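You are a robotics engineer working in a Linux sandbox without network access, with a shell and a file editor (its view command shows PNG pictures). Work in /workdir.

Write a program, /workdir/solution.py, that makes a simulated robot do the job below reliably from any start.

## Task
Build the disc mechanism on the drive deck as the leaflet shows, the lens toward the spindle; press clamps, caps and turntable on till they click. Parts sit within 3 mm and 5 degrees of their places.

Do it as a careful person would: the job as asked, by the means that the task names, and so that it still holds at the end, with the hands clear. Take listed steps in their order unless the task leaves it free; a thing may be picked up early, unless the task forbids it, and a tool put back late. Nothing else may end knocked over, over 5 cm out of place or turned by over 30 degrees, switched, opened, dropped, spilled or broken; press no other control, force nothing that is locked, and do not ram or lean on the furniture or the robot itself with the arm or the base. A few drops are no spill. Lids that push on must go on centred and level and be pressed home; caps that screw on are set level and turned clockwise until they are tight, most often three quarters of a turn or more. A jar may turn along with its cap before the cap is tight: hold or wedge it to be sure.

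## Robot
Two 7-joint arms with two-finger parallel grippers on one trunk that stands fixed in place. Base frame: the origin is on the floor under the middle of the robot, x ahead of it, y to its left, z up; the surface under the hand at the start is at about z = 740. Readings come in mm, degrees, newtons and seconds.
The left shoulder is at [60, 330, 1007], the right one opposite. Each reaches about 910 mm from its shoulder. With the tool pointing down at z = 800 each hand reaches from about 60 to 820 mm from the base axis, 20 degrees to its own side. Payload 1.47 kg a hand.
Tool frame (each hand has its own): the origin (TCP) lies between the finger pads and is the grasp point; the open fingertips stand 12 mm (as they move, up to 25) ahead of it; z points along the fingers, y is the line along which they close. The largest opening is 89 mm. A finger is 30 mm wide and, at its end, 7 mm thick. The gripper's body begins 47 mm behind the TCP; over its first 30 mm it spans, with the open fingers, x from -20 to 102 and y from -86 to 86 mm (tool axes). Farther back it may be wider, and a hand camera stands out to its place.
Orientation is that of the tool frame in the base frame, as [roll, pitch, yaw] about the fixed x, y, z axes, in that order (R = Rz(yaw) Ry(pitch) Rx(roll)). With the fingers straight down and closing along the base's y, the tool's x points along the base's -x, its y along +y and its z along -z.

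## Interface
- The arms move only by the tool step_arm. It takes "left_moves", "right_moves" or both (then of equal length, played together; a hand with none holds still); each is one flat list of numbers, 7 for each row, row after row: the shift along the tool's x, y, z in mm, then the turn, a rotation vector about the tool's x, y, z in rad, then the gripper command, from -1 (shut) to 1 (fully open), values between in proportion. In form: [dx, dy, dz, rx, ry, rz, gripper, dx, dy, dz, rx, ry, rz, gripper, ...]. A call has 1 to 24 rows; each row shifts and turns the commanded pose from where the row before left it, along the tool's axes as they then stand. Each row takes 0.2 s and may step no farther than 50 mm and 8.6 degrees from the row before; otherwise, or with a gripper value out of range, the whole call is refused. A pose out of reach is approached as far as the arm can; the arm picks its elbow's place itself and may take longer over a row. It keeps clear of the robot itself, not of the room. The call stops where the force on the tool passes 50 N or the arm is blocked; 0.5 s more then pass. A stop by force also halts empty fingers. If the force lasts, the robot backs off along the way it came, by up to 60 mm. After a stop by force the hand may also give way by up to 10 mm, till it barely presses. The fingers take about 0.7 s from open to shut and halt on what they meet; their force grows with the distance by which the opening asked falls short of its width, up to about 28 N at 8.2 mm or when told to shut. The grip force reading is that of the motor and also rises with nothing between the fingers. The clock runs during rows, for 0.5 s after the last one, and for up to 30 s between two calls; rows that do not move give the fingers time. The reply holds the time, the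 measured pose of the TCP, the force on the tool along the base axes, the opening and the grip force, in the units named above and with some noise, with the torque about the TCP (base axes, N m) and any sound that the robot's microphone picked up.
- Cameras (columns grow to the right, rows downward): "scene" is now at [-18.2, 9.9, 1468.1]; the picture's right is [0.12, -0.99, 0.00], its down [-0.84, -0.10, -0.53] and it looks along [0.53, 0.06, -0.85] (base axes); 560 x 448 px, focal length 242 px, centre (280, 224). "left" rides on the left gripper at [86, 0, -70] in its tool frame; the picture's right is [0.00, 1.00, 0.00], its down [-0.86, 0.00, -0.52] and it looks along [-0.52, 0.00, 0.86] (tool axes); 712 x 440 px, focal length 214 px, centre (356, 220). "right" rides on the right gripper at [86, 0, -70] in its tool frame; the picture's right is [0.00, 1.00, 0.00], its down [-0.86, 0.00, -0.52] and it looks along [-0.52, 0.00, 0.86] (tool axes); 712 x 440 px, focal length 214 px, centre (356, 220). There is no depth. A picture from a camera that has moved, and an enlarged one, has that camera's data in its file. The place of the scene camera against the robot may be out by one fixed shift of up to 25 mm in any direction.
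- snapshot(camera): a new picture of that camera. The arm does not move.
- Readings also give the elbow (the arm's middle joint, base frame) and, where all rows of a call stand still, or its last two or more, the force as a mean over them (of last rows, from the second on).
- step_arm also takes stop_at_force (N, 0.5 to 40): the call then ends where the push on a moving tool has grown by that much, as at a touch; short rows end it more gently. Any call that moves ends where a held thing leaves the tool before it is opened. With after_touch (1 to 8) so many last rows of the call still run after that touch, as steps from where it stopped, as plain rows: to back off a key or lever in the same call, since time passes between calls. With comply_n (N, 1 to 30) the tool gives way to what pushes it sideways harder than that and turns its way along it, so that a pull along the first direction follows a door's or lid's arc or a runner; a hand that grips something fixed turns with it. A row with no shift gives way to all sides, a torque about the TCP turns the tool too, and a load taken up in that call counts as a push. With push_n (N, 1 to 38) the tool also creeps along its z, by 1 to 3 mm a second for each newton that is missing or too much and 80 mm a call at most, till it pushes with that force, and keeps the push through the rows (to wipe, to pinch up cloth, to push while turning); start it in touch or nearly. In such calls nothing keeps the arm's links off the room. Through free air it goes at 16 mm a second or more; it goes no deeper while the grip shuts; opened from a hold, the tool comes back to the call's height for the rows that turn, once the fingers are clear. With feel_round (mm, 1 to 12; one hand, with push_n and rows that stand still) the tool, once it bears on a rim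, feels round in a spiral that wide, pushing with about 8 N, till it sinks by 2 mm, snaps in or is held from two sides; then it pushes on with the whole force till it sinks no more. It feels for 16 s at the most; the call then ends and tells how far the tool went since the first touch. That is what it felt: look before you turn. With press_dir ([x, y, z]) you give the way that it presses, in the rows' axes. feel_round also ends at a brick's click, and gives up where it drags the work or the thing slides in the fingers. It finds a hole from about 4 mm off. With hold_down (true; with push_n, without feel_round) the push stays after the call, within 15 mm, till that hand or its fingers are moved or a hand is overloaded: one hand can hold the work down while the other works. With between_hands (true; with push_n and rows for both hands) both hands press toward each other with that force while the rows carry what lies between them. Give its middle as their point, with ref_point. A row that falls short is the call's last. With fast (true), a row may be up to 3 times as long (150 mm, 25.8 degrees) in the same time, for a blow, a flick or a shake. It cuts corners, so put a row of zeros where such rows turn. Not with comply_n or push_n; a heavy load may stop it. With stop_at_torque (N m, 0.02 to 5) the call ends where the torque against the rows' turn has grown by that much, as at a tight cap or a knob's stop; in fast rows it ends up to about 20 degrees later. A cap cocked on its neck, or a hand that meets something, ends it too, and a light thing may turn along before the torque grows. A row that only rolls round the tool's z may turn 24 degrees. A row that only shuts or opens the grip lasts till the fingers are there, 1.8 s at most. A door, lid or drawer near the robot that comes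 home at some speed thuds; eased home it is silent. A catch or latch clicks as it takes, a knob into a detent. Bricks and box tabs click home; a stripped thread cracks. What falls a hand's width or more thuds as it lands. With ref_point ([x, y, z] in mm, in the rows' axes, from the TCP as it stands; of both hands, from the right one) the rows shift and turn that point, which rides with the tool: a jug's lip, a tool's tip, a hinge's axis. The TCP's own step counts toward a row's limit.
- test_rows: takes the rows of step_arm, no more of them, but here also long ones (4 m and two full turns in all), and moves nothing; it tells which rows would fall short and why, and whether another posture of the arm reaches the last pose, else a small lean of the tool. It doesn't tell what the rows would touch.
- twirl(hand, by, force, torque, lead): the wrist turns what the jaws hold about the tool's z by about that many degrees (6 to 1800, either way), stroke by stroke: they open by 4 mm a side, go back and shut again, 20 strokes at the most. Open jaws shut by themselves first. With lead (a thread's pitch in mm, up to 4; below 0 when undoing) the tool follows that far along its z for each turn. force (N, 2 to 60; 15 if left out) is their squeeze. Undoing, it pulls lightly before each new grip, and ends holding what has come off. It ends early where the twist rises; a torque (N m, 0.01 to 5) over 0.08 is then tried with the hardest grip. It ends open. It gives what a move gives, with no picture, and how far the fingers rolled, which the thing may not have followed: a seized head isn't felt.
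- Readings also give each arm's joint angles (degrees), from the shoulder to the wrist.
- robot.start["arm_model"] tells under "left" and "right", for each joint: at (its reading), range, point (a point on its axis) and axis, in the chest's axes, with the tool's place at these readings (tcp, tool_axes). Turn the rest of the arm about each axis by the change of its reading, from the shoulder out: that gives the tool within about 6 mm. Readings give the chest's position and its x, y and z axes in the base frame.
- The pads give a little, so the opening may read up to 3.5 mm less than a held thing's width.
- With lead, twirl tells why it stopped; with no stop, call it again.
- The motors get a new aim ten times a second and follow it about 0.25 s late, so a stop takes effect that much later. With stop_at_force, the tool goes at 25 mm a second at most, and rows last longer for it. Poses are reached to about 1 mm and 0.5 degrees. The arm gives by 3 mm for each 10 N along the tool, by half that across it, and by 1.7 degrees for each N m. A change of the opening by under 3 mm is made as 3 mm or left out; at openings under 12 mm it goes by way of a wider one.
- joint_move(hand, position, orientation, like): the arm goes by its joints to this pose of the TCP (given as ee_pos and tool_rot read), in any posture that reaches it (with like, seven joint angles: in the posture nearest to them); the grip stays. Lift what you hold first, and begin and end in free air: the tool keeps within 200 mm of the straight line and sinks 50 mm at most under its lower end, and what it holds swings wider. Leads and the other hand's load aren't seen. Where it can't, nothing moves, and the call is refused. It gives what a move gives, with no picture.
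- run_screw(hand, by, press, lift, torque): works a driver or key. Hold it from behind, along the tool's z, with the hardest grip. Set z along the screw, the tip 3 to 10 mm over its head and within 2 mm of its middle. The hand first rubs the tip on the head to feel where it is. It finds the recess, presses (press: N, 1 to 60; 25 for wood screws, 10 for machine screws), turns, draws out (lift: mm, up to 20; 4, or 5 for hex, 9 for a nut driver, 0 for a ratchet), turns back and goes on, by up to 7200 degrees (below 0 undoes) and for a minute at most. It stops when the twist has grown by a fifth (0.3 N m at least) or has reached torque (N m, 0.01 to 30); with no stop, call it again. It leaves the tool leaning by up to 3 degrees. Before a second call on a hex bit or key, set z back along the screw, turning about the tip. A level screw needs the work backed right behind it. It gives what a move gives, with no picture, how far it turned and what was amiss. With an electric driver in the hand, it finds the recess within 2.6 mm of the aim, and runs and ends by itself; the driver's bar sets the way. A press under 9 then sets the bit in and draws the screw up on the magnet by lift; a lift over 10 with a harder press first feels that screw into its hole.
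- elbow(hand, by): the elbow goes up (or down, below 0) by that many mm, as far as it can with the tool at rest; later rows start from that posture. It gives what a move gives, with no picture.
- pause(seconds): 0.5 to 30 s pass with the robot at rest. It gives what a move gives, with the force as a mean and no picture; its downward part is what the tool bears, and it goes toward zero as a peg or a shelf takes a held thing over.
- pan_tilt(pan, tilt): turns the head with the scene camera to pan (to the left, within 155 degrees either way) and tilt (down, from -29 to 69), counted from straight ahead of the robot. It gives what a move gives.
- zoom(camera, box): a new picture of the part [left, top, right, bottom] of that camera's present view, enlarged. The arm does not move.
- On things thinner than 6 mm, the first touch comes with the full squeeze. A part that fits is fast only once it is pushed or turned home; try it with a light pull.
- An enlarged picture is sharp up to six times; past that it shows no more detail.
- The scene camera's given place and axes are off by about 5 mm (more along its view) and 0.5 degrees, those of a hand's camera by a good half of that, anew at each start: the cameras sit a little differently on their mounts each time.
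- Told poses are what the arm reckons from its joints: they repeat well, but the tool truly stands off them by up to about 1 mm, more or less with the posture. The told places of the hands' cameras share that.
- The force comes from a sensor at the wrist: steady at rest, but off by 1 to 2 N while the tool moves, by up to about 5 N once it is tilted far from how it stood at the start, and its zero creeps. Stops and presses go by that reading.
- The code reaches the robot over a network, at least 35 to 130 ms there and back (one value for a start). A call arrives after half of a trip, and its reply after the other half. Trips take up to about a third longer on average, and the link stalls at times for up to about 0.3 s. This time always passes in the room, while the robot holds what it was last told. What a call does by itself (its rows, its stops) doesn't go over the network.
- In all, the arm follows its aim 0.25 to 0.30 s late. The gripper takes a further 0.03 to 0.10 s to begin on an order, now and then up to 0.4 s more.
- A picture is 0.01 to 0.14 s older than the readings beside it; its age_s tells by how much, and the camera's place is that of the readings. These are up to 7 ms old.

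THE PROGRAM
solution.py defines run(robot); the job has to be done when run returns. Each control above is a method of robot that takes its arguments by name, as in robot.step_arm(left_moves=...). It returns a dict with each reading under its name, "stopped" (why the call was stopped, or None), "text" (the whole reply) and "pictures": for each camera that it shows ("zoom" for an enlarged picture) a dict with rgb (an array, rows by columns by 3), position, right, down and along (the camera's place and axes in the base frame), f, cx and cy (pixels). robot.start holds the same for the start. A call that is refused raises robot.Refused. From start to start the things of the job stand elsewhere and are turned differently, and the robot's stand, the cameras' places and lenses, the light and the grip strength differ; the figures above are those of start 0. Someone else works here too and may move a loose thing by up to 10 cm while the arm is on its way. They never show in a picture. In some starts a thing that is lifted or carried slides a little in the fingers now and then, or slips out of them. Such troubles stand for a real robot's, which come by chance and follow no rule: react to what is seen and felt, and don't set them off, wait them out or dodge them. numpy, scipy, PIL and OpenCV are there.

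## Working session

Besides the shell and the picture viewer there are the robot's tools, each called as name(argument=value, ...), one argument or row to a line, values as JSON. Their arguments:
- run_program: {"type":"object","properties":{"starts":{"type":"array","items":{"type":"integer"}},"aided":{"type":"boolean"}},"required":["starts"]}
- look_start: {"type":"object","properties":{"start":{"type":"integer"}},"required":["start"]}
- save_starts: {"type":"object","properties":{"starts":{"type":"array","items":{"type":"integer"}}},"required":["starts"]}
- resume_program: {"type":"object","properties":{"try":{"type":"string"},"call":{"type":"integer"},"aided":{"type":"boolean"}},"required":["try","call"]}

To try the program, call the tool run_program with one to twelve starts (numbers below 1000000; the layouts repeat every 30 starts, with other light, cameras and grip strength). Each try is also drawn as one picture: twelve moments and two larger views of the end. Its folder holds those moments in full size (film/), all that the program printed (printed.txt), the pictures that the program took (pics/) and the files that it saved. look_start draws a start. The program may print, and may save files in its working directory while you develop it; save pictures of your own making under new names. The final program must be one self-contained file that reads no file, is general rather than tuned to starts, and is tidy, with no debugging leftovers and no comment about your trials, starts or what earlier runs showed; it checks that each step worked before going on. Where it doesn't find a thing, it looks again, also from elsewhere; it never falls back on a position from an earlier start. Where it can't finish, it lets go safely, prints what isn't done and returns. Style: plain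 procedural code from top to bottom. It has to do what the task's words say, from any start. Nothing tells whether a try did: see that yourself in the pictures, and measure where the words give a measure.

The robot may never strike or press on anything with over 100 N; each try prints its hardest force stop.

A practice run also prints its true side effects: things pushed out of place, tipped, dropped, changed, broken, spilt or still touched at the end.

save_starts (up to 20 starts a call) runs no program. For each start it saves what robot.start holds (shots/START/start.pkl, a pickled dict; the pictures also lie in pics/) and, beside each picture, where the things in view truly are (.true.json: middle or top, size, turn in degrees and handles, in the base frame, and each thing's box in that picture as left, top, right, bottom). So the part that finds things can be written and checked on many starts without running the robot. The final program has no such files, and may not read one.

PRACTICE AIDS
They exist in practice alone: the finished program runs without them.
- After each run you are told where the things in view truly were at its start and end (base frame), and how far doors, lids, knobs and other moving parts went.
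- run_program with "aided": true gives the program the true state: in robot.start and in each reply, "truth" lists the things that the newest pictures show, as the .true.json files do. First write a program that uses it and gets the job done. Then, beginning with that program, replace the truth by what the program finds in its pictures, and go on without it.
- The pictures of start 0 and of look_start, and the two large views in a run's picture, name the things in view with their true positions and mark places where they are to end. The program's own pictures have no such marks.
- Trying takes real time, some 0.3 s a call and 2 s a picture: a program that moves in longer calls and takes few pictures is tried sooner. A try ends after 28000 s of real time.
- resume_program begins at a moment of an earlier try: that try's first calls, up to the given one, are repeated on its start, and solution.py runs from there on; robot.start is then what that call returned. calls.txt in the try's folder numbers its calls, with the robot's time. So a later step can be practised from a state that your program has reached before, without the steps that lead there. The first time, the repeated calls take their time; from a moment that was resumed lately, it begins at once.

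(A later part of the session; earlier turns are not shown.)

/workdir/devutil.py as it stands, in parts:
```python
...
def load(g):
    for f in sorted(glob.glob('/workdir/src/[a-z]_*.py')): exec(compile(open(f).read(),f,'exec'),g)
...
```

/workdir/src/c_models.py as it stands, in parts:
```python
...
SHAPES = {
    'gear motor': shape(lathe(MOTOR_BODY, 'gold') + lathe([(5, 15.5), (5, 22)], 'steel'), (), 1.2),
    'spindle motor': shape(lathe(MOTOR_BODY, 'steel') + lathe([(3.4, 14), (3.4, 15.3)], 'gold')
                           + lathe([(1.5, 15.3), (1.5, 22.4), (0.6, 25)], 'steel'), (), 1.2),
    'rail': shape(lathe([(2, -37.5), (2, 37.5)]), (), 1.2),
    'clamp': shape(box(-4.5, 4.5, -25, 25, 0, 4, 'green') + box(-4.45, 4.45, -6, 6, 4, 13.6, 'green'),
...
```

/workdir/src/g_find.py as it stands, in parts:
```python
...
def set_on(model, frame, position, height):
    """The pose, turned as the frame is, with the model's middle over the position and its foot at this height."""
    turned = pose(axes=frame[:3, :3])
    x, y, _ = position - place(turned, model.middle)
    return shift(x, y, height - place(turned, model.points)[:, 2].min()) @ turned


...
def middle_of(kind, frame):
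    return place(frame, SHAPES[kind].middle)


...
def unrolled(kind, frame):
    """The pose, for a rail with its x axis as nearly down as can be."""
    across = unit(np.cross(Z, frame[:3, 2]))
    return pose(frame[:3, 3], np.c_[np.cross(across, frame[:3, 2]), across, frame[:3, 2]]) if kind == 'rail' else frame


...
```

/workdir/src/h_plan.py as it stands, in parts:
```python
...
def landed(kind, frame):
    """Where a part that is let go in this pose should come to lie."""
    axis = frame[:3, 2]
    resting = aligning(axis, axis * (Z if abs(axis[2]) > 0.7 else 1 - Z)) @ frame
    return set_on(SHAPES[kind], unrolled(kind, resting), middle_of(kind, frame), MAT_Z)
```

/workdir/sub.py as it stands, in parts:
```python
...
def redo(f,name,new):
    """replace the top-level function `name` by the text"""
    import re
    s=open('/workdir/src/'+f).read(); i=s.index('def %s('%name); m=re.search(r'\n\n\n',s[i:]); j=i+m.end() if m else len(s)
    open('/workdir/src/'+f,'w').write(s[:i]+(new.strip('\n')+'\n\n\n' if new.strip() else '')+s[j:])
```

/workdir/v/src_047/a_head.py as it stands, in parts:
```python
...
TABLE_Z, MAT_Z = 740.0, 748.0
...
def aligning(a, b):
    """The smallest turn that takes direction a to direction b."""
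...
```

```bash
cd /workdir && cat q13.py synth.py x_resume.py build.py
```

```text
from synth import *
import synth
real=D.best_spots
def spy(hand,part,held,width,seat):
    r=real(hand,part,held,width,seat)
    if r:
        f=landed(part.kind,r[0]@held); p=choose_grip(part,f,seat)
        print('  ',part.kind,'from',part.frame[:3,3].round(),'to',f[:3,3].round(),f[:3,2].round(2),'let go tilt %.0f'%angle((r[0]@held)[:3,2],Z),'w',width,'then',p and (p.hand,round(p.cost),p.home is not None))
    return r
D.best_spots=spy
for s in eval(sys.argv[1]): layout(s); trial(s)
"""synth.py FIRST LAST: planner + travel on random layouts, with a kinematic stand-in for the robot"""
from devutil import *
import devutil as D
def put(hand,joints):
    arm=cell.arms[hand]; t=arm_chain(hand,np.radians(joints))[0]; arm.aim=t
    cell.reading[hand+'_joint angles']=np.array(joints); cell.reading[hand+'_ee_pos']=raised(t,arm.sag)[:3,3]
    cell.reading[hand+'_tool_rot']=Rotation.from_matrix(t[:3,:3]).as_euler('xyz',degrees=True); return True
def play(hand,poses,**k):
    cell.reading[hand+'_finger_gap']=cell.arms[hand].opening
    if not poses: return True
    j=posture(hand,poses[-1])
    return j is not None and put(hand,j)
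D.play=play; D.swing=lambda h,j,halvings=2:put(h,j); D.hold_still=lambda:None; D.look=lambda *a:1; D.settle=lambda *a:True
def _press(h,m): cell.clicked=True
D.press=_press
def layout(seed,rare=.06):
    r=np.random.default_rng(seed); K(48,27,44); cell.reading=dict(cell.reading); cell.reading['stopped']=None
    leaf=inverse(cell.mat)@cell.leaflet; leaf=turn(Z,-1)@pose(-leaf[:3,3]*[1,1,0])@leaf
    while 1:
        x,y=r.uniform(425,612),r.uniform(-120,140)
        cell.mat=shift(x,y,748)@turn(Z,np.clip(np.degrees(y/x)*.7+r.uniform(-9,9),-15,15))
        cell.deck=cell.mat@shift(r.uniform(-62,95),r.uniform(-70,110))@turn(Z,r.choice([0,90,180,270])+r.normal()*15)
        cell.leaflet=cell.mat@shift(r.uniform(186,212),r.uniform(-120,110))@turn(Z,r.uniform(-5,7))@leaf
        if cell.deck[0,3]<645 and room_for(place(cell.deck,DECK.points),[(STANDS,cell.mat),(LEAFLET_BLOCK,cell.leaflet)],30)>22: break
    cell.parts=[SimpleNamespace(kind=k,frame=None,seat=None,lifted=False,missed_at=None,faint=0,failed=[]) for k,_,_ in STEPS]
    for p in cell.parts:
        k=p.kind; right=k in('gear motor','spindle motor','rail','clamp','pickup'); lies=RARELY_LIES[k] if r.random()<rare and k!='rail' else LIES[k][:1]
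        while 1:
            pos=place(cell.mat,[r.uniform(-180,165),r.uniform(-405,-40) if right else r.uniform(-60 if k=='turntable' else 100,450),0])
            a=lies[r.integers(len(lies))][0]; f=turn(Z,r.uniform(0,360))@a
            fs=[set_on(SHAPES[k],s@f,pos,h) for s,h in grounds_near(k,pos,1)]; fs=[f for f in fs if rests(k,f,.6)]
            if fs and room_for(place(fs[0],SHAPES[k].points),things(p)+[(DECK_BLOCK,cell.deck)])>6: p.frame=unrolled(k,fs[0]); break
    for h in HANDS: put(h,PARKED); cell.arms[h].parked=True; cell.arms[h].holds=None; cell.arms[h].opening=FULL_GAP
def fake_examine(hand,part,facing):
    if not stereo_views(hand,middle_of(part.kind,part.frame),30,facing): OUT.append('NOVIEW')
    return True
def fake_take(part,plan):
    arm=cell.arms[plan.hand]; set_opening(plan.hand,plan.opening); goal=part.frame@plan.tool
    OUT.append('%s%.0f'%(plan.hand[0],plan.cost))
    if not travel(plan.hand,goal@shift(z=-30)): OUT.append('NOWAY'); return False
    set_opening(plan.hand,plan.width); move(plan.hand,raised(goal,26)); arm.grip=inverse(plan.tool); arm.holds,arm.width,arm.taken_at=part,plan.width,goal; return True
def fake_set_in(hand,part,home,entry):
    arm=cell.arms[hand]
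    if not travel(hand,raised(cell.deck@release_pose(home,arm.width),entry+10)@inverse(arm.grip)): OUT.append('NOWAYSEAT'); return False
    let_go(hand,release_gap(arm.width),Z); part.frame=cell.deck@home
    if part.kind in CLICKS:
        press_on_top(hand,part)
        if not cell.clicked: OUT.append('NOPRESS')
    return True
D.examine=fake_examine; D.take=fake_take; D.set_in=fake_set_in; D.views_round=lambda *a:[]; D.identify=lambda *a:None
def note(*a):
    if a[0]=='no plan': OUT.append('none')
    if len(OUT)>11: raise StopIteration
D.note=note; D.tool_force=lambda h:np.zeros(3)
OUT=[]
def trial(seed):
    t0=time.time(); rep=[]
    for i,(k,seat,e) in enumerate(STEPS):
        OUT.clear(); p=next_part(k); at=middle_of(k,p.frame).round().astype(int).tolist(); tilt=round(angle(p.frame[:3,2],Z)); t1=time.time()
        try: ok=assemble(k,seat,e)
        except StopIteration: ok=False
        if not ok:
            p=next_part(k); p.seat=seat; p.frame=cell.deck@seat
            for h in HANDS: cell.arms[h].holds=None
        if not ok or len(OUT)>2+(tilt>100) or any(o[0]=='N' for o in OUT) or time.time()-t1>40: rep.append(f"\n    {'' if ok else 'FAIL '}{i} {k} at {at} tilt {tilt} seat {(cell.deck@seat)[:2,3].round()} {time.time()-t1:.0f}s: "+' '.join(OUT))
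    print(seed,'deck',cell.deck[:2,3].round(),round(heading(cell.deck)),'%.0fs'%(time.time()-t0),*rep,flush=True)
if __name__=='__main__':
    for seed in (range(int(sys.argv[1]),int(sys.argv[2])) if ',' not in sys.argv[1] else eval(sys.argv[1])): layout(seed); trial(seed)

def restore_state(robot):
    begin(robot); d=_pk.load(open('/workdir/runs/048_start22/keep/065_search.pkl','rb')); d['state'].pop('reading')
    for h in HANDS: d['state']['arms'][h]=SimpleNamespace(**{**vars(cell.arms[h]),**vars(d['state']['arms'][h])})
    d['state']['parts']=[SimpleNamespace(**{**vars(a),**vars(b)}) for a,b in zip(cell.parts,d['state']['parts'])]
    vars(cell).update(d['state']); _CALLS[0]=d.get('call',0)
def run(robot):
    restore_state(robot); print(len(build(STEPS[8:9])),'undone')
"""build.py [dev|final]: concatenate src into solution.py. note()/keep() lines are dev-only."""
import glob,sys,re
mode=sys.argv[1] if len(sys.argv)>1 else 'dev'
s=''.join(open(f).read() for f in sorted(glob.glob('/workdir/src/[a-z]_*.py')))
if mode=='dev':
    s+=open('/workdir/src/devtail.py').read()
    for extra in sys.argv[2:]: s+='\n'+open(extra).read()
else:
    s=''.join(l for l in s.splitlines(True) if not re.match(r'\s*(note|keep)\(',l))
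open('/workdir/solution.py','w').write(s)
compile(s,'solution.py','exec')
```

```bash
cd /workdir && cat src/g_find.py
```

```text
# ---------------------------------------------------------------- finding the parts

def set_on(model, frame, position, height):
    """The pose, turned as the frame is, with the model's middle over the position and its foot at this height."""
    turned = pose(axes=frame[:3, :3])
    x, y, _ = position - place(turned, model.middle)
    return shift(x, y, height - place(turned, model.points)[:, 2].min()) @ turned


def on_deck(position):
    local = place(inverse(cell.deck), position)
    return local[2] > 19 and (np.abs(local[:2]) < DECK.high[:2]).all()


def grounds_near(kind, position, reach):
    """The slopes and heights at which such a part may lie near the position: flat, or tipped over the mat's edge."""
    if on_deck(position):
        return [(np.eye(4), MAT_Z + level) for level in DECK_LEVELS]
    radius, local = SHAPES[kind].radius, place(inverse(cell.mat), position)
    beyond = np.abs(local[:2]) - MAT.high[:2]
    heights = {MAT_Z: beyond.max() < reach, TABLE_Z: beyond.max() > -reach}
    grounds = [(np.eye(4), height) for height, there in heights.items() if there]
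    for axis in (0, 1):
        if abs(beyond[axis] - radius / 2) < reach + radius and kind != 'rail':
            hinge = np.cross(Z, np.sign(local[axis]) * cell.mat[:3, axis])
            grounds += [(turn(hinge, degrees), TABLE_Z) for degrees in (9, 14, 22, 33)]
    return grounds


def resting_poses(kind, position, reach, lies):
    return [set_on(SHAPES[kind], slope @ turn(Z, degrees) @ attitude, position, height)
            for slope, height in grounds_near(kind, position, reach) for attitude, yaws in lies for degrees in yaws]


def middle_of(kind, frame):
    return place(frame, SHAPES[kind].middle)


def rests(kind, frame, slack):
    """Whether the part could lie in this pose: by itself, or leaning on the mat, a stand or the deck."""
    points = place(frame, SHAPES[kind].points)
    if on_deck(middle_of(kind, frame)):
        seated = [(SHAPES[part.kind], part.frame) for part in cell.parts if part.seat is not None]
        return abs(room_for(points, [(DECK_TOP, cell.deck), (DECK_BODY, cell.deck)] + seated)) < slack + 1
    middle = place(inverse(cell.mat), middle_of(kind, frame))
    on_mat = points[:, 2].min() > MAT_Z - 1
    past_edge = middle[0] < -205 or on_mat and (np.abs(middle[:2]) > MAT.high[:2] + slack).any()
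    if past_edge or points[:, 2].min() < TABLE_Z - slack:
        return False
    apart = room_for(points, [(STANDS, cell.mat), (DECK_BODY, cell.deck)] + [(MAT, cell.mat)] * (not on_mat))
    attitudes = LIES[kind] + (RARELY_LIES[kind] if kind != 'rail' else [])
    by_itself = any(abs(frame[2, 2] - attitude[2, 2]) < 1e-3 for attitude, _ in attitudes)
    return apart > -slack and (apart < slack or by_itself)


def likeness(views, kind, frame):
    """How well, from 0 to 1, the views show the part's paints, its telling one above all, where the pose puts them."""
    matches, telling = [True], []
    for view in views:
        points, paints = painted_points(SHAPES[kind], place(inverse(frame), view.camera[:3, 3]))
        seen = in_sight(view, place(frame, points))
        if seen.any():
            maps = paint_maps(sample(view, project(view, place(frame, points[seen]))[0], 1), cell.arms[view.hand].white)
            match = maps[paints[seen], np.arange(seen.sum())] > 0
            matches.extend(match)
            telling.extend(match[np.array(list(PAINTS))[paints[seen]] == MARK.get(kind, '')])
    return np.sqrt(np.mean(matches) * np.mean(telling if len(telling) > 5 * len(views) else matches))


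def best_view(views, position):
    """The view that shows most of what lies round the position, from nearest."""
    square = np.r_[position[:2], MAT_Z] + surface_points(box(-60, 60, -60, 60, 0, 20), 20)
    worth = [in_sight(view, square).mean() - 0.002 * np.linalg.norm(view.camera[:3, 3] - position) for view in views]
    return views[np.argmax(worth)]


def candidates(views, kinds, rare):
    """For each kind, the few places on the table that look most like it."""
    scored = {kind: [] for kind in kinds}
    for x, y in product(range(-168, 230, 64), range(-504, 540, 64)):
        centre = place(cell.mat, [x, y, 0])
        level = charted(best_view(views, centre), centre, 110)
        shown = ndimage.uniform_filter(level.paints[:, 55:-55, 55:-55], (1, 4, 4)).max((1, 2)) > 0.5
        for kind in kinds:
            unmarked = kind not in MARK or rare and kind == 'pickup'  # which may lie on its mark
            if level.seen[70:-70, 70:-70].any() and (unmarked or shown[list(PAINTS).index(MARK[kind])]):
                frames = resting_poses(kind, centre, 32, LIES[kind] + RARELY_LIES[kind] * rare)
                slid = [slide([level], SHAPES[kind], frame, 38) for frame in frames]
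                scored[kind] += [(score, middle_of(kind, frame)) for score, frame in slid if rests(kind, frame, 3.5)]
    found = {kind: [] for kind in kinds}
    for kind in kinds:
        for _, position in sorted(scored[kind], key=lambda entry: -entry[0]):
            if len(found[kind]) < 8 and all(np.linalg.norm(position - kept) > 18 for kept in found[kind]):
                found[kind].append(position)
    return found


def against_deck(views):
    """The score and best pose of a rail that has rolled against the deck, where it is a bright streak in the shadow."""
    found = []
    for view, (start, end, _) in product(views, DECK_FOOT):
        start, end = place(cell.deck, [start, end])
        along = unit(end - start)
        points = start + np.outer(np.arange(-40, np.linalg.norm(end - start) + 40), along)
        lines = np.array([points + outward * np.cross(along, Z) for outward in (-1, 0, 1, 4, 5, 6)])
        on, beside = np.log(sample(view, project(view, lines)[0], 1).reshape(2, 3, -1, 3).max((1, 3)) + 40)
        streak = np.clip(on - beside, -0.2, 0.15) * in_sight(view, lines[-1])
        scores = 0.45 * np.convolve(streak, np.ones(RAIL_LENGTH), 'valid')
        frame = pose(points[RAIL_LENGTH // 2 + scores.argmax()]) @ aligning(Z, along)
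        found.append((scores.max(), unrolled('rail', frame)))
    return max(found, key=lambda entry: entry[0])


def rough_poses(views, kind, position, reach, tumbles):
    """Poses of such a part near the position, so many leaning ones tried too: how likely, the score and the pose."""
    model = SHAPES[kind]
    twins = [(SHAPES[part.kind], part.frame) for part in cell.parts if part.frame is not None
             and (part.kind == kind and part.seat is not None or (kind, part.kind) == ('rail', 'clamp'))]
    levels = [charted(hiding(view, twins), position, 2 * model.radius + reach + 5 + 20 * on_deck(position), 1.2,
                      130 if on_deck(position) else 25, DECK_BORDERS * (kind == 'rail')) for view in views]
    found = []
    for lies, doubt in ((LIES, 0), (RARELY_LIES, 0.1 if kind == 'rail' or len(views) > 1 else 1)):
        slid = [slide(levels, model, frame, reach) for frame in resting_poses(kind, position, reach, lies[kind])]
        slid.sort(key=lambda entry: -entry[0])
        found += [(score - doubt - 2 * (not rests(kind, frame, 2.5)), score, frame) for score, frame in slid[:40]]
    found.sort(key=lambda entry: -entry[0])
    chance = np.random.default_rng(0)
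    for trial, size in enumerate(np.geomspace(1, 0.1, tumbles)):
        index = trial % 6
        step = size * chance.normal(size=6) * [0, 0, 5, 0.4, 0.4, 0.15]
        score, frame = slide(levels, model, nudged(found[index][2] @ pose(model.middle), step) @ pose(-model.middle), 6)
        if score - 0.3 > found[index][0] and rests(kind, frame, 2.5):
            found[index] = (score - 0.3, score, frame)
    return sorted(found, key=lambda entry: -entry[0])


def locate(views, kind, position, reach):
    """The score and likeliest pose of such a part within reach of the position."""
    return rough_poses(views, kind, position, reach, 0)[0][1:]


def spot_taken(kind, frame, but=None):
    """Whether a part in this pose would lie in something else that is known."""
    model = SHAPES[kind]
    core = place(frame, model.middle + 0.6 * (model.points - model.middle))
    solid = [thing for thing in things(but) if thing[0] is not SURROUNDINGS]
    return room_for(np.vstack([core, middle_of(kind, frame)]), solid) < -3.5 * on_deck(middle_of(kind, frame))


def mistrust(kind, frame):
    """What is taken off the score where closer looks have not found such a part; for a rail, all along that line."""
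    blanks = np.reshape(cell.blanks[kind], (-1, 3))
    near = np.linalg.norm((blanks - middle_of(kind, frame))[:, :2], axis=1) < 20
    if kind == 'rail':
        local = place(inverse(frame), blanks)
        near |= np.linalg.norm(local[:, :2], axis=1) < 8 + 0.07 * np.abs(local[:, 2])
    return 0.8 * near.sum()


def gone(part, views):
    """Whether the views show the part's place on the table, and nothing like it there."""
    position = middle_of(part.kind, part.frame)
    showing = [view for view in views if in_sight(view, place(part.frame, SHAPES[part.kind].points)).all()]
    if on_deck(position) or not showing:
        return False
    return all(locate([view], part.kind, position, 10)[0] < 0.6 * LEAST_SCORE[part.kind] for view in showing)


def identify(views, rare):
    """Forget the parts that the views show to be gone, and give those without a pose the best places found."""
    views = [hiding(view, [(DECK_BLOCK, cell.deck), (LEAFLET_BLOCK, cell.leaflet)]) for view in views]
    for part in cell.parts:
        if part.frame is not None and gone(part, views):
            part.frame = None
    missing = [part for part in cell.parts if part.frame is None]
    kinds = [kind for kind in LEAST_SCORE if any(part.kind == kind for part in missing)]
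    for kind, positions in candidates(views, kinds, rare).items():
        positions = [position for position in positions if room_for(position[None], things()) > 0]
        located = [locate([best_view(views, position)], kind, position, 7) for position in positions]
        if kind == 'rail':
            located.append(against_deck(views))
        leads = sorted(((score - mistrust(kind, frame), frame) for score, frame in located), key=lambda lead: -lead[0])
        cell.leads[kind] += leads
        for score, frame in leads:
            free = [part for part in missing if part.kind == kind and part.frame is None]
            note('candidate', kind, score, frame, spot_taken(kind, frame))
            if free and score > LEAST_SCORE[kind] and not spot_taken(kind, frame):
                free[0].frame = frame


def sweep(hand, higher=0):
    """Pictures of this hand's side of the table, strip by strip."""
    views = []
    set_opening(hand, FULL_GAP)
    for y in np.arange(-375, 430, 133)[::SIDE[hand]]:
        tool = cell.mat @ shift(-10, y, 0) @ turn(Z, -90 * SIDE[hand]) @ shift(50 - higher, 0, 220 + higher / 2) @ DOWN
        if SIDE[hand] * place(cell.mat, y * Y)[1] > 0 and travel(hand, tool):
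            hold_still()
            views += [look(hand, place(cell.mat, [x, y, 0]), 105) for x in (-100, 85)]
            keep('tile', views[-2:])
    return views


def unrolled(kind, frame):
    """The pose, for a rail with its x axis as nearly down as can be."""
    across = unit(np.cross(Z, frame[:3, 2]))
    return pose(frame[:3, 3], np.c_[np.cross(across, frame[:3, 2]), across, frame[:3, 2]]) if kind == 'rail' else frame


def right_end_up(views, kind, frame):
    """The pose, for a cap on end turned over if need be: only its lower end has a dark hole."""
    if kind != 'cap' or abs(frame[2, 2]) < 0.8:
        return frame
    model = SHAPES[kind]
    turned = frame @ pose(model.middle) @ turn(X, 180) @ pose(-model.middle)
    hole_up, hole_down = (turned, frame) if frame[2, 2] > 0 else (frame, turned)
    rings = [place(hole_up, circle(np.zeros(3), radius, 1)[:, :3]) for radius in (1, 3.8)]
    hole, face = [np.median([sample(view, project(view, ring)[0], 1)[:, 0] for view in views]) for ring in rings]
    note('hole', hole / face)
    return hole_up if hole < 0.7 * face else hole_down


def levelled(part, frame):
    """The pose set flat on the mat, the table or the deck's top; None where the part plainly does not lie so."""
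    kind, middle = part.kind, middle_of(part.kind, frame)
    for attitude, _ in LIES[kind] + [UPRIGHT] * (kind != 'rail'):
        if kind in ('clamp', 'pickup') or abs(attitude[2, 2]) > 0.9:
            axis, wanted = frame[:3, :3] @ attitude[2, :3], Z
        else:
            axis, wanted = frame[:3, 2], frame[:3, 2] * [1, 1, 0]
        for height in (MAT_Z + DECK_LEVELS[0],) if on_deck(middle) else (MAT_Z, TABLE_Z):
            flat = set_on(SHAPES[kind], aligning(axis, wanted) @ frame, middle, height)
            free = rests(kind, flat, 1) and room_for(place(flat, SHAPES[kind].points), things(part)) > -1
            if max(angle(axis, wanted) / 3.5, abs(middle_of(kind, flat)[2] - middle[2]) / 2.5) < (1.6 if free else 1):
                return flat
    return None


def stereo_views(hand, point, reach, facing):
    """Two close pictures of a place, taken side by side, by this hand and turned as in facing if that can be."""
    ground = shift(*point[:2], MAT_Z + 35 * on_deck(point))
    for hand, height, degrees in product((hand, other(hand)), (150, 190, 240), sorted(range(-150, 181, 30), key=abs)):
        middle = ground @ turn(Z, heading(facing) + 180 + degrees) @ shift(60, 0, height - 70) @ DOWN
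        pair = [middle @ shift(y=y) for y in (-50, 50)]
        pair.sort(key=lambda tool: np.linalg.norm(tool[:3, 3] - cell.arms[hand].aim[:3, 3]))
        fingers = finger_points(cell.arms[hand].opening)
        free = all(room_for(place(tool, fingers), things()) > 8 and within_reach(hand, tool)
                   for tool in (*pair, middle))
        if free and travel(hand, pair[0]):
            hold_still()
            first = look(hand, point, reach)
            move(hand, pair[1], 34)
            hold_still()
            return [first, look(hand, point, reach)]
    return []


def exact_pose(views, kind, position, tumbles):
    """The score, fitted pose and support of the likeliest pose, or of the one that scores best if it fits better."""
    found, fitted = rough_poses(views, kind, position, 16, tumbles), []
    for _, score, rough in (found[0], max(found, key=lambda entry: entry[1])):
        rough = right_end_up(views, kind, rough)
        fitted.append((score, *fit(views, SHAPES[kind], rough, known=(rough, firmness(2, 5)))))
    return fitted[int(fitted[1][2] > fitted[0][2] + 0.1)]


def examine(hand, part, facing):
    """Look closely at where the part should lie and take its exact pose. Tells whether it is there."""
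    kind, model, position = part.kind, SHAPES[part.kind], middle_of(part.kind, part.frame)
    views = stereo_views(hand, position, model.radius + 22, facing)
    keep('examine', views, kind=kind, position=position)
    if not views:
        return False
    score, frame = against_deck(views)
    if kind == 'rail' and score > LEAST_SCORE[kind] and np.linalg.norm(frame[:3, 3] - position) < 16:
        part.frame = frame
        return True
    for tumbles in (1200,) if on_deck(position) else (0, 1200):
        score, frame, support = exact_pose(views, kind, position, tumbles)
        note('examine', kind, score, support, likeness(views, kind, frame), frame, np.zeros(6), tumbles)
        plain = score / LEAST_SCORE[kind] + support > 1.62 - part.faint and support > (0.25 if tumbles else 0.4)
        if plain and likeness(views, kind, frame) > 0.3 - part.faint and not spot_taken(kind, frame, part):
            flat = levelled(part, frame)
            if flat is not None:
                frame = fit(views, model, flat, (1, 0.7, 0.5, 0.3), lying_flat(flat, 3))[0]
            part.frame = unrolled(kind, frame)
            return True
    return False


def search_views(part, views):
    keep('search', views)
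    for rare in (False, True):
        if views and part.frame is None:
            identify(views, rare)


def views_round(hand, position):
    """Pictures from high up of all that lies round a place."""
    arm, ground = cell.arms[hand], np.r_[position[:2], MAT_Z]
    set_opening(hand, FULL_GAP)
    stations = viewpoints(hand, ground, 290, 0) or viewpoints(hand, ground, 260, 100)
    if not stations or not travel(hand, min(stations, key=lambda tool: angle(tool[:3, 0], arm.aim[:3, 0]))):
        return []
    hold_still()
    return [look(hand, position + side * arm.aim[:3, 0], 100) for side in (-60, 60)]


def follow_lead(part, least):
    """Give the part the best place found in this search, if its score is at least this share of a plain one."""
    leads = [(score, frame) for score, frame in cell.leads[part.kind] if not spot_taken(part.kind, frame)]
    score, frame = max(leads, key=lambda lead: lead[0], default=(-np.inf, None))
    note('lead', score, frame)
    if score > least * LEAST_SCORE[part.kind]:
        part.frame = frame


def search_deck(hand, part):
    """Look for a part that may have fallen on the deck."""
    for x in (-58, 58):
        views = stereo_views(hand, place(cell.deck, [x, 0, 30]), 85, cell.arms[hand].aim)
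        keep('searchdeck', views, kind=part.kind, x=x)
        for dx, y in product((-28, 28), (-48, 0, 48)) if views else ():
            score, frame = locate(views, part.kind, place(cell.deck, [x + dx, y, 30]), 36)
            if likeness(views, part.kind, frame) > 0.25:
                cell.leads[part.kind].append((score - mistrust(part.kind, frame), frame))
    follow_lead(part, 0.8)


def write_off(part):
    """Note that the part was not to be had where it seemed to lie."""
    cell.blanks[part.kind].append(middle_of(part.kind, part.frame))
    part.frame = None


def search_for(hand, part):
    """Look for a part round where it was, on the deck, and all over the table; at last a faint lead will do."""
    cell.leads[part.kind] = []
    if part.missed_at is not None:
        search_views(part, views_round(hand, part.missed_at))
    if part.frame is None and part.lifted:
        search_deck(hand, part)
    for side in (hand, other(hand)):
        if part.frame is None:
            search_views(part, sweep(side, 60 if part.missed_at is None or part.faint else 0))
    if part.frame is None and part.faint and not part.lifted:
        search_deck(hand, part)
    if part.frame is None:
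        follow_lead(part, 0.1)
        part.faint = min(part.faint + 0.15, 0.45)
    note('searched', part.kind, part.frame)
```

```bash
cd /workdir && cat src/e_move.py
```

```text
# ---------------------------------------------------------------- the arms

HANDS = ('left', 'right')
SIDE = {'left': 1, 'right': -1}
DOWN = turn(Y, 180)  # fingers straight down, camera toward the robot
FULL_GAP = 89.2
LEAST_GAP = 12.5  # smaller openings are reached only by way of a wider one
GIVE = 0.3  # mm by which the arm gives for each newton along the tool
EASY_REACH = 650  # level distance from the shoulder
READY = np.array([0.0, -35, 0, 135, 0, 80, 80])
PARKED = np.array([0.0, -62, 0, 125, 0, 117, 0])


def other(hand):
    return HANDS[1 - HANDS.index(hand)]


def arm_chain(hand, joints):
    """The tool's pose at these joint angles (rad), with a point on each joint's axis and the axis."""
    arm = cell.arms[hand]
    chain, points, axes = arm.chest, [], []
    for point, axis, change in zip(arm.points, arm.axes, joints - arm.joints):
        points.append(place(chain, point))
        axes.append(chain[:3, :3] @ axis)
        about = cv2.Rodrigues(axis * change)[0]
        chain = chain @ pose(point - about @ point, about)
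    return chain @ arm.tool, np.array(points), np.array(axes)


def from_shoulder(hand, position):
    return position - place(cell.arms[hand].chest, cell.arms[hand].points[0])


def posture(hand, tool):
    """Joint angles (degrees) with the elbow up that reach the pose well inside their ranges, or None."""
    upright = aligning(tool[:3, 2], -Z) @ tool
    toward = np.degrees(np.arctan2(*from_shoulder(hand, place(tool, [0, 0, -250]))[1::-1]))
    roll = SIDE[hand] * (heading(upright) - toward)
    joints = np.radians([-SIDE[hand] * toward, 20, 0, 105, 0, 55, (roll + 180) % 360 - 180])
    for _ in range(30):
        reached, points, axes = arm_chain(hand, joints)
        error = np.r_[offset(tool, reached) * [1, 1, 1, 300, 300, 300], -100 * joints[2]]
        if np.abs(error).max() < 0.01:
            joints = (np.degrees(joints) + 180) % 360 - 180
            inside = 20 < joints[3] < 178 and abs(joints[4]) < 110 and -80 < joints[5] < 150 and abs(joints[6]) < 163
            return joints if inside else None
        slope = np.r_[np.cross(axes, reached[:3, 3] - points).T, 300 * axes.T, 100 * np.eye(7)[2:3]]
        step = np.linalg.solve(slope.T @ slope + 100 * np.eye(7), slope.T @ error)
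        joints = joints + step * min(1, 0.5 / np.abs(step).max())
    return None


def tool_pose(hand):
    axes = Rotation.from_euler('xyz', cell.reading[hand + '_tool_rot'], degrees=True).as_matrix()
    return raised(pose(cell.reading[hand + '_ee_pos'], axes), -cell.arms[hand].sag)


def joint_angles(hand):
    return np.array(cell.reading[hand + '_joint angles'])


def finger_gap(hand):
    return cell.reading[hand + '_finger_gap']


def tool_force(hand):
    return np.array(cell.reading[hand + '_force'])


def waypoints(start, goal, step):
    """Poses a row apart on the straight way from the start to the goal."""
    whole = offset(goal, start)
    count = int(np.ceil(max(np.linalg.norm(whole[:3]) / step, np.linalg.norm(whole[3:]) / 0.13) - 1e-3))
    return [nudged(start, whole * (row + 1) / count) for row in range(count)]


def rows_through(hand, poses):
    arm, rows = cell.arms[hand], []
    for before, after in zip([arm.aim] + poses, poses):
        relative = inverse(before) @ after
        rows += [*relative[:3, 3], *rotation_vector(relative[:3, :3]), 2 * arm.opening / FULL_GAP - 1]
    return {hand + '_moves': [float(value) for value in rows]}


def heed(reading):
    cell.reading = reading
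    cell.clicked |= 'snap' in reading['text'] or 'click' in reading['text']


def hold_still():
    heed(cell.robot.pause(seconds=0.5))


def play(hand, poses, **options):
    """Take the tool through the poses. Tells whether it ran to the end without a stop."""
    arm = cell.arms[hand]
    for first in range(0, len(poses), 24):
        piece = poses[first:first + 24]
        heed(cell.robot.step_arm(**rows_through(hand, piece), **options))
        arm.aim = piece[-1]
        behind = np.linalg.norm(offset(tool_pose(hand), arm.aim).reshape(2, 3), axis=1) * [1, 100]
        if cell.reading['stopped'] or behind.max() > 3 + 2 * GIVE * np.linalg.norm(tool_force(hand)):
            arm.aim = tool_pose(hand)
            return False
    return True


def move(hand, goal, step=45.0, **options):
    """A short straight move."""
    return play(hand, waypoints(cell.arms[hand].aim, goal, step), **options)


def creep(hand, goal, slow):
    """A straight move, slow over so many last mm, that ends at a touch."""
    aim = cell.arms[hand].aim
    near = pose(slow * unit(aim[:3, 3] - goal[:3, 3])) @ goal
    play(hand, waypoints(aim, near, 4) + waypoints(near, goal, 1), stop_at_force=6)


def set_opening(hand, gap):
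    arm = cell.arms[hand]
    if arm.opening != min(gap, FULL_GAP):
        arm.opening = float(min(gap, FULL_GAP))
        play(hand, [arm.aim] * 2)


def settle(hand, goal):
    """Take out what the tool is still short of a pose that it has nearly reached. Tells whether it is there."""
    for _ in range(4):
        error = offset(goal, tool_pose(hand))
        if np.linalg.norm(error[:3] * [1, 1, 0.5]) < 0.3 and np.linalg.norm(error[3:]) < 0.008:
            break
        move(hand, nudged(cell.arms[hand].aim, error))
        if cell.reading['stopped']:
            return False
    return np.linalg.norm(offset(goal, tool_pose(hand))[:3]) < 2


def swing(hand, joints, halvings=2):
    """Go by the joints into this posture, in halves if that is refused. Tells whether the arm got there."""
    goal = arm_chain(hand, np.radians(joints))[0]
    position = raised(goal, cell.arms[hand].sag)[:3, 3].tolist()
    angles = Rotation.from_matrix(goal[:3, :3]).as_euler('xyz', degrees=True).tolist()
    try:
        heed(cell.robot.joint_move(hand=hand, position=position, orientation=angles, like=joints.tolist()))
    except cell.robot.Refused:
        halfway = (joint_angles(hand) + joints) / 2
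        return halvings > 0 and swing(hand, halfway, halvings - 1) and swing(hand, joints, halvings - 1)
    arrived = not cell.reading['stopped'] and np.linalg.norm(tool_pose(hand)[:3, 3] - goal[:3, 3]) < 3
    cell.arms[hand].aim = goal if arrived else tool_pose(hand)
    return arrived


# ---------------------------------------------------------------- keeping clear

def surface_points(solids, spacing):
    """Points all over the faces of boxes."""
    found = []
    for s in solids:
        ticks = [np.linspace(a, b, int(np.ceil((b - a) / spacing)) + 1) for a, b in zip(s.low, s.high)]
        grid = np.stack(np.meshgrid(*ticks), -1).reshape(-1, 3)
        found.append(grid[((grid == s.low) | (grid == s.high)).any(1)])
    return np.vstack(found)


BODY_POINTS = surface_points(HAND_BODY + HAND_CAMERA, 12)


@lru_cache
def finger_points(gap):
    """Points on the fingers, closer together toward the tips, whose corners are rounded."""
    solids = finger_solids(gap)
    points = np.vstack([surface_points(solids[0:2] + solids[4:6], 3.5), surface_points(solids[2:4] + solids[6:8], 8)])
    corner = (np.abs(points[:, 0]) == 15) & (points[:, 2] == tip_ahead(gap))
    points[corner] -= np.sign(points[corner]) * [0.9, 0, 0.9]
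    return points


def distances(model, local, within=np.inf):
    """How far each point, given in the model's frame, lies outside it (below 0 inside), counted up to within."""
    near = ((model.bounds[:, 0] < local.max(0) + within) & (model.bounds[:, 1] > local.min(0) - within)).all(1)
    boxes, cones, local = model.boxes[near[:len(model.boxes)]], model.cones[near[len(model.boxes):]], local[:, None, :]
    beyond = np.maximum(boxes[:, 0] - local, local - boxes[:, 1])
    radial = np.linalg.norm(local[..., :2] - cones[:, :2], axis=2) - np.maximum(cones[:, 2], cones[:, 4])
    axial = np.maximum(cones[:, 3] - local[..., 2], local[..., 2] - cones[:, 5])
    beyond = np.concatenate([beyond, np.stack([radial, axial, np.full_like(axial, -1e3)], 2)], 1)
    return (np.linalg.norm(np.maximum(beyond, 0), axis=2) + np.minimum(beyond.max(2), 0)).min(1, initial=within)


def things(but=None):
    """The (model, pose) of everything known to stand on the table, the mat aside."""
    fixed = [(DECK_BODY, cell.deck), (STANDS, cell.mat), (LEAFLET_BLOCK, cell.leaflet), (SURROUNDINGS, cell.mat)]
    parts = [(SHAPES[part.kind], part.frame) for part in cell.parts if part is not but and part.frame is not None]
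    return [(model, frame) for model, frame in fixed if frame is not None] + parts


def room_for(points, obstacles, enough=20.0):
    """The least distance from the points to the obstacles, counted up to enough."""
    least, low, high = enough, points.min(0), points.max(0)
    for model, frame in obstacles:
        middle = place(frame, model.middle)
        if np.maximum(low - middle, middle - high).max() < model.radius + least:
            local = place(inverse(frame), points)
            near = local[((local > model.low - least - 1) & (local < model.high + least + 1)).all(1)]
            if len(near):
                least = min(least, distances(model, near, max(least, 0)).min())
    return least


def over_ground(points):
    """The least height of the points over the table, the mat and the deck's top."""
    grounds = [(model, frame) for model, frame in ((MAT_BLOCK, cell.mat), (DECK_TOP, cell.deck)) if frame is not None]
    return min(points[:, 2].min() - TABLE_Z, room_for(points, grounds, 100))


def link_points(hand, joints):
    """Points along the middle of the arm, from the shoulder to the hand."""
    tool, points, axes = arm_chain(hand, np.radians(joints))
    forearm = points[4] + axes[4] * ((points[3] - points[4]) @ axes[4])
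    corners = [points[1], points[3], forearm, points[5], place(tool, -220 * Z), place(tool, -60 * Z)]
    return np.vstack([np.linspace(a, b, 6) for a, b in zip(corners, corners[1:])])


def between_arms(hand, links, other_joints):
    return np.linalg.norm(links[:, None] - link_points(other(hand), other_joints), axis=2).min() - 150


def arm_room(hand, joints):
    """How much room the arm's links have in this posture, the other arm counted."""
    links = link_points(hand, joints)
    return min(over_ground(links) - 50, room_for(links[:-2], things(), 100) - 50,
               between_arms(hand, links, joint_angles(other(hand))))


def within_reach(hand, tool, but=None):
    """Whether the arm reaches the pose with its links and the hand's body clear of everything."""
    body, obstacles = place(tool, BODY_POINTS), things(but)
    if over_ground(body) < 8 or room_for(body, obstacles, 8) < 6:
        return False
    joints = posture(hand, tool)
    if joints is None:
        return False
    links = link_points(hand, joints)
    low = links[14:-5][links[14:-5, 2] < 1130]
    clear_of_trunk = (np.linalg.norm(low[:, :2] - links[0, :2], axis=1) > 150).all()
    return (clear_of_trunk and over_ground(links[:-5]) > 75 and room_for(links[:-5], obstacles, 75) > 70
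            and between_arms(hand, links, PARKED) > 40)


def raised(frame, height):
    return shift(z=height) @ frame


def way_up(hand, tool, height):
    """Poses from this one up by the height: straight up, but toward the shoulder where the arm's reach ends."""
    inward, poses = pose(-8 * unit(from_shoulder(hand, tool[:3, 3]) * [1, 1, 0])), [tool]
    count = int(np.ceil(height / 25))
    for _ in range(count):
        above = raised(poses[-1], height / count)
        stretched = posture(hand, above) is None and posture(hand, inward @ above) is not None
        poses.append(inward @ above if stretched else above)
    return poses


def rise_clear(hand):
    aim = cell.arms[hand].aim
    return play(hand, way_up(hand, aim, 900 - aim[2, 3])[1:])


def gain_room(hand):
    """Draw an arm that stands close to something straight away from it."""
    joints = now = joint_angles(hand)
    for _ in range(25):
        room = arm_room(hand, joints)
        if room < 30:
            joints = joints + unit(np.array([arm_room(hand, joints + step) - room for step in np.eye(7)]))
    if joints is not now:
        swing(hand, joints)


def swing_clear(hand, joints):
    """Swing into the posture high over the table, by way of another one where the arm has no room."""
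    def clear(start, end, margin):
        needed = min(margin, arm_room(hand, start))
        for between in np.linspace(start, end, 24)[1:]:
            body = place(arm_chain(hand, np.radians(between))[0], BODY_POINTS[::5])
            if arm_room(hand, between) < needed or body[:, 2].min() < 900 or room_for(body, things(), 40) < 30:
                return False
        return True

    now = joint_angles(hand)
    if clear(now, joints, 25):
        return swing(hand, joints)
    chance = np.random.default_rng(0)
    for margin in np.linspace(25, -5, 2000):
        detour = now + chance.random() * (joints - now) + chance.normal(size=7) * [20, 20, 20, 12, 12, 10, 0]
        if clear(now, detour, margin) and clear(detour, joints, margin):
            return swing(hand, detour) and swing(hand, joints)
    return False


def travel(hand, goal):
    """Go up clear of everything, across, and down to the goal. Tells whether the tool got there."""
    arm = cell.arms[hand]
    park(other(hand))
    if arm.parked and not swing_clear(hand, READY):
        return False
    arm.parked = False
    points = np.vstack([BODY_POINTS, finger_points(round(finger_gap(hand)))[::5]])
    if arm.holds:
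        points = np.vstack([points, place(arm.grip, SHAPES[arm.holds.kind].points[::3])])
    obstacles = things(arm.holds)

    def clear(joints):
        swept = place(arm_chain(hand, np.radians(joints))[0], points)
        return over_ground(swept) > 25 and room_for(swept, obstacles, 12) > 11 and arm_room(hand, joints) > 15

    for floor in MAT_Z + np.array([32, 55, 76, 110, 150, 200]):
        up, down = [way_up(hand, frame, floor - place(frame, points)[:, 2].min()) for frame in (arm.aim, goal)]
        first, last = posture(hand, up[-1]), posture(hand, down[-1])
        if first is not None and last is not None and all(map(clear, np.linspace(first, last, 20))):
            return play(hand, up[1:]) and swing(hand, last) and play(hand, down[::-1][1:], stop_at_force=15)
    if np.abs(joint_angles(hand) - READY).max() < 5:
        return False
    toward = arm_chain(hand, np.radians(READY))[0][:3, 3] - arm.aim[:3, 3]
    return (rise_clear(hand) and move(hand, pose(0.3 * toward) @ arm.aim) and swing_clear(hand, READY)
            and travel(hand, goal))


def park(hand):
    """Fold the arm back over its shoulder."""
    arm = cell.arms[hand]
    if not arm.parked:
        rise_clear(hand)
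        arm.parked = swing_clear(hand, np.r_[PARKED[:6], joint_angles(hand)[6]])
```

```bash
cd /workdir && export OMP_NUM_THREADS=1 OPENBLAS_NUM_THREADS=1 && cat > /tmp/e1.py <<'EOF'
from sub import *
redo('h_plan.py','landed','''def landed(kind, frame):
    """Where a part that is let go in this pose should come to lie."""
    axis = frame[:3, 0 if kind == 'clamp' and abs(frame[2, 2]) < 0.7 else 2]
    resting = aligning(axis, axis * (Z if kind == 'clamp' or abs(axis[2]) > 0.7 else 1 - Z)) @ frame
    return set_on(SHAPES[kind], unrolled(kind, resting), middle_of(kind, frame), MAT_Z)
''')
EOF
cat sub.py; PYTHONPATH=. python3 /tmp/e1.py; tail -12 src/h_plan.py; (python3 q13.py 121, > /tmp/a.txt &  python3 q13.py 162, > /tmp/b.txt; wait); cat /tmp/a.txt /tmp/b.txt
```

```text
def sub(f,a,b):
    s=open('/workdir/src/'+f).read(); assert s.count(a)==1,(f,s.count(a),a); open('/workdir/src/'+f,'w').write(s.replace(a,b))
def redo(f,name,new):
    """replace the top-level function `name` by the text"""
    import re
    s=open('/workdir/src/'+f).read(); i=s.index('def %s('%name); m=re.search(r'\n\n\n',s[i:]); j=i+m.end() if m else len(s)
    open('/workdir/src/'+f,'w').write(s[:i]+(new.strip('\n')+'\n\n\n' if new.strip() else '')+s[j:])
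    if seat is not None and not any(entry[2] for entry in found):
        found += [(cost + 3, tool) for cost, tool, _ in rated_spots(hand, part, held, width, seat, EASY_REACH)]
    return [entry[1] for entry in sorted(found, key=lambda entry: entry[0])]


def landed(kind, frame):
    """Where a part that is let go in this pose should come to lie."""
    axis = frame[:3, 0 if kind == 'clamp' and abs(frame[2, 2]) < 0.7 else 2]
    resting = aligning(axis, axis * (Z if kind == 'clamp' or abs(axis[2]) > 0.7 else 1 - Z)) @ frame
    return set_on(SHAPES[kind], unrolled(kind, resting), middle_of(kind, frame), MAT_Z)


   clamp from [ 707. -170.  755.] to [ 679. -230.  752.] [ 0.5  -0.87  0.  ] let go tilt 90 w 4.2 then ('right', 24, False)
   clamp from [ 679. -230.  752.] to [ 680. -186.  748.] [0. 0. 1.] let go tilt 30 w 50 then ('right', 5, True)
   clamp from [398. -94. 752.] to [ 500. -185.  748.] [0. 0. 1.] let go tilt 30 w 50 then ('right', 5, True)
   blue gear from [463. 327. 762.] to [531. 278. 762.] [ 1. -0. -0.] let go tilt 49 w 24.4 then ('left', 21, False)
   blue gear from [531. 278. 762.] to [528. 277. 748.] [ 0. -0.  1.] let go tilt 15 w 13 then ('left', 5, True)
121 deck [571.  -4.] -73 68s
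   clamp from [ 302. -412.  752.] to [ 389. -447.  748.] [-0. -0.  1.] let go tilt 45 w 50 then ('right', 5, True)
   clamp from [ 385. -326.  752.] to [ 391. -282.  748.] [ 0. -0.  1.] let go tilt 30 w 12 then ('right', 6, True)
162 deck [ 559. -152.] -103 42s
```

```bash
cd /workdir && python3 build.py dev x_resume.py && tail -12 solution.py && python3 -c "
import pickle,glob
for f in sorted(glob.glob('runs/048_start22/keep/06*.pkl')): 
    import devutil
    d=pickle.load(open(f,'rb')); print(f,d.get('call'))
"
```

```text
_CALLS = [0]; _TRUTH = []
_begin = begin
def begin(robot): _begin(_Spy(robot))


def restore_state(robot):
    begin(robot); d=_pk.load(open('/workdir/runs/048_start22/keep/065_search.pkl','rb')); d['state'].pop('reading')
    for h in HANDS: d['state']['arms'][h]=SimpleNamespace(**{**vars(cell.arms[h]),**vars(d['state']['arms'][h])})
    d['state']['parts']=[SimpleNamespace(**{**vars(a),**vars(b)}) for a,b in zip(cell.parts,d['state']['parts'])]
    vars(cell).update(d['state']); _CALLS[0]=d.get('call',0)
def run(robot):
    restore_state(robot); print(len(build(STEPS[8:9])),'undone')
runs/048_start22/keep/060_placed.pkl 453
runs/048_start22/keep/061_step.pkl 453
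runs/048_start22/keep/062_examine.pkl 462
runs/048_start22/keep/063_last.pkl 467
runs/048_start22/keep/064_examine.pkl 489
runs/048_start22/keep/065_search.pkl 494
runs/048_start22/keep/066_examine.pkl 500
runs/048_start22/keep/067_last.pkl 505
runs/048_start22/keep/068_search.pkl 529
runs/048_start22/keep/069_searchdeck.pkl 535
```

resume_program(
  try="048_start22",
  call=494,
)

```text
start 22: the program ran to its end; ended at 704 s after 39 calls; force stops 0; side effects: none; picture: runs/051_start22/film.png
truly, at the start (base frame, mm): drive deck middle [492.0, 31.0, 777.0], turned -95.0 degrees; silver spindle motor middle [425.0, -202.0, 760.0], turned -38.0 degrees; gold gear motor middle [346.0, -320.0, 759.0], turned 136.0 degrees; gold gear motor middle [492.0, -343.0, 759.0], turned 35.0 degrees; large cream gear middle [509.0, 436.0, 752.0], turned 5.0 degrees; white gear middle [326.0, 224.0, 755.0], turned -127.0 degrees; orange gear middle [397.0, 288.0, 755.0], turned 164.0 degrees; small blue gear middle [359.0, 419.0, 755.0], turned -176.0 degrees; steel guide rail middle [488.0, -125.0, 750.0], turned 132.0 degrees; steel guide rail middle [547.0, -153.0, 750.0], turned -144.0 degrees; laser pickup middle [431.0, -269.0, 757.0], turned 118.0 degrees; red gear cap middle [533.0, 217.0, 754.0], turned -164.0 degrees; red gear cap middle [519.0, 355.0, 754.0], turned 28.0 degrees; green rail clamp middle [336.0, -56.0, 752.0], turned -134.0 degrees; green rail clamp middle [327.0, -151.0, 752.0], turned 73.0 degrees; black turntable middle [324.0, 374.0, 751.0], turned -35.0 degrees
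truly, at the end (base frame, mm): drive deck middle [491.0, 31.0, 777.0], turned -95.0 degrees; silver spindle motor middle [481.0, 30.0, 780.0], turned 32.0 degrees; gold gear motor middle [453.0, 122.0, 779.0], turned 131.0 degrees; gold gear motor middle [522.0, -58.0, 779.0], turned 93.0 degrees; large cream gear middle [504.0, 103.0, 791.0], turned -70.0 degrees; white gear middle [326.0, 224.0, 755.0], turned -127.0 degrees; orange gear middle [397.0, 288.0, 755.0], turned 164.0 degrees; small blue gear middle [359.0, 419.0, 755.0], turned -176.0 degrees; steel guide rail middle [457.0, -30.0, 780.0], turned -95.0 degrees; steel guide rail middle [496.0, -33.0, 780.0], turned -94.0 degrees; laser pickup middle [477.0, -32.0, 783.0], turned -95.0 degrees; red gear cap middle [533.0, 217.0, 754.0], turned -164.0 degrees; red gear cap middle [519.0, 355.0, 754.0], turned 28.0 degrees; green rail clamp middle [474.0, -66.0, 789.0], turned -95.0 degrees; green rail clamp middle [479.0, 2.0, 789.0], turned -95.0 degrees; black turntable middle [324.0, 374.0, 751.0], turned -35.0 degrees
0 undone
```

```bash
cd /workdir; cut -c1-260 runs/051_start22/log.txt | grep -v candidate | head -50; grep -n "STEP pickup" -A70 runs/048_start22/log.txt | grep -v candidate | cut -c1-220 | head -60
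```

```text
578/c498/k2 searched cream gear pose([607.56 334.07 748.00] z[0.00 0.00 1.00] h0.0)
589/c504/k3 examine cream gear 5.10 0.64 0.61 pose([607.93 334.56 748.24] z[0.00 -0.00 1.00] h0.0) [0.00 0.00 0.00 | 0.00 0.00 0.00] 0
589/c504/k3 planned []
589/c504/k3 plan left 3.99 25 True pose([607.91 334.56 778.68] z[-0.00 -0.00 -1.00] h-0.0)
592/c508/k3 last look 0.83 [-0.19 0.10 0.00 | -0.08 0.05 0.00]
595/c513/k4 down [-0.12 0.43 0.57 | 0.00 0.10 0.00] [-0.60 -0.10 0.20]
600/c515/k4 gripped 12.70 27.80 [-0.80 -0.30 0.10] [-0.12 0.33 0.37 | 0.00 -0.20 0.00]
609/c521/k4 in hand [0.59 0.59] [0.25 -0.09 0.27 | -0.03 1.09 0.00]
610/c523/k5 deck 0.57 [-0.41 -0.15 -0.08 | 0.01 0.16 0.26]
617/c528/k6 lowered [-0.46 -0.12 0.05 | 0.09 -0.08 -0.00] [-2.30 0.60 4.50]
622/c533/k6 deck 0.65 [-0.56 -0.28 -0.45 | -0.06 -0.02 0.19]
622/c533/k7 sits [0.65 0.54 0.40] [0.20 0.20 0.45 | -0.15 0.61 -0.00]
622/c533/k8 STEP cream gear True
202:570/c453/k60 STEP pickup True
203-580/c462/k62 examine cream gear 5.41 0.45 0.80 pose([509.05 436.00 751.56] z[0.01 -0.02 -1.00] h0.0) [-0.07 -1.31 -3.24 | -1.20 -0.47 0.01] 0
204-581/c462/k62 planned []
205-581/c462/k62 plan left 36.46 66.40 False pose([509.23 436.86 767.05] z[-0.24 -0.44 -0.87] h59.4)
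206-593/c467/k62 last look 0.59 [0.62 0.36 -0.01 | -0.06 -0.20 0.00]
207-596/c471/k63 down [-0.65 -0.52 -0.19 | 0.20 0.15 -0.06] [-0.60 -0.50 0.00]
208-598/c473/k63 gripped 55.20 27.90 [-1.50 -0.80 2.80] [-0.65 -0.12 0.21 | -0.11 0.23 -0.01]
209-599/c474/k63 set down pose([559.82 334.47 777.58] z[0.87 -0.00 -0.50] h-0.0) [-0.99 42.89 0.00 148.19 -0.89 -71.09 -0.20]
210-610/c478/k63   !call 478 step_arm stopped in row 6 (left hand): touch 
211-610/c478/k63 touch [-0.02 0.33 -0.33 | -0.10 -0.10 0.03] [-0.60 -0.30 0.50]
212-624/c489/k64 examine cream gear -0.93 0.13 0.45 pose([567.38 331.73 763.62] z[-0.01 0.44 -0.90] h-90.0) [0.01 0.16 -0.55 | 0.24 0.66 0.32] 0
213-626/c489/k64 examine cream gear 10.45 0.64 0.97 pose([537.65 340.99 763.24] z[-0.04 0.03 -1.00] h-88.2) [0.43 0.45 -0.73 | 0.67 0.84 -0.01] 1200
221-642/c494/k65 searched cream gear pose([537.66 340.58 762.80] z[0.00 -0.00 -1.00] h0.0)
222-652/c500/k66 examine cream gear 6.38 0.64 0.88 pose([537.75 340.81 763.28] z[-0.03 0.03 -1.00] h0.0) [0.09 0.23 0.48 | 1.68 1.84 -0.00] 0
223-654/c500/k66 planned []
224-654/c500/k66 plan left 35.12 66.40 False pose([545.82 340.45 775.36] z[-0.50 0.03 -0.87] h0.9)
225-667/c505/k66 last look 0.83 [-0.11 -0.00 -0.01 | -0.11 0.17 0.01]
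226-670/c510/k67 down [-0.31 -0.74 0.10 | -0.21 -0.19 -0.22] [-0.60 -0.10 0.30]
227-675/c512/k67 gripped 53.60 25.70 [-1.20 -0.60 3.10] [0.19 -0.04 0.30 | -0.30 -0.19 -0.07]
228-677/c513/k67 set down pose([513.41 338.68 784.88] z[0.87 -0.00 -0.50] h-0.0) [-2.22 41.42 0.00 156.46 -1.95 -77.87 -0.70]
229-692/c517/k67   !call 517 step_arm stopped in row 6 (left hand): touch 
230-692/c517/k67 touch [0.09 -0.18 -1.93 | 0.20 0.20 -0.05] [-0.40 -0.20 0.70]
255-777/c541/k70 lead 0.35 pose([575.03 75.83 822.17] z[-0.38 0.22 -0.90] h-30.0)
265-850/c572/k79 lead 0.35 pose([575.03 75.83 822.17] z[-0.38 0.22 -0.90] h-30.0)
266-850/c572/k79 searched cream gear pose([575.03 75.83 822.17] z[-0.38 0.22 -0.90] h-30.0)
267-867/c579/k80 examine cream gear -3.45 0.20 0.00 pose([588.52 62.27 764.21] z[-0.37 -0.09 -0.92] h15.0) [-1.13 -0.31 0.03 | 1.40 -3.30 -0.24] 0
268-869/c579/k80 examine cream gear 0.74 0.24 0.00 pose([569.31 14.69 771.81] z[-0.98 0.16 0.07] h-112.2) [-0.29 0.43 -0.02 | 0.18 0.98 0.33] 1200
269-891/c591/k83 lead -inf None
```

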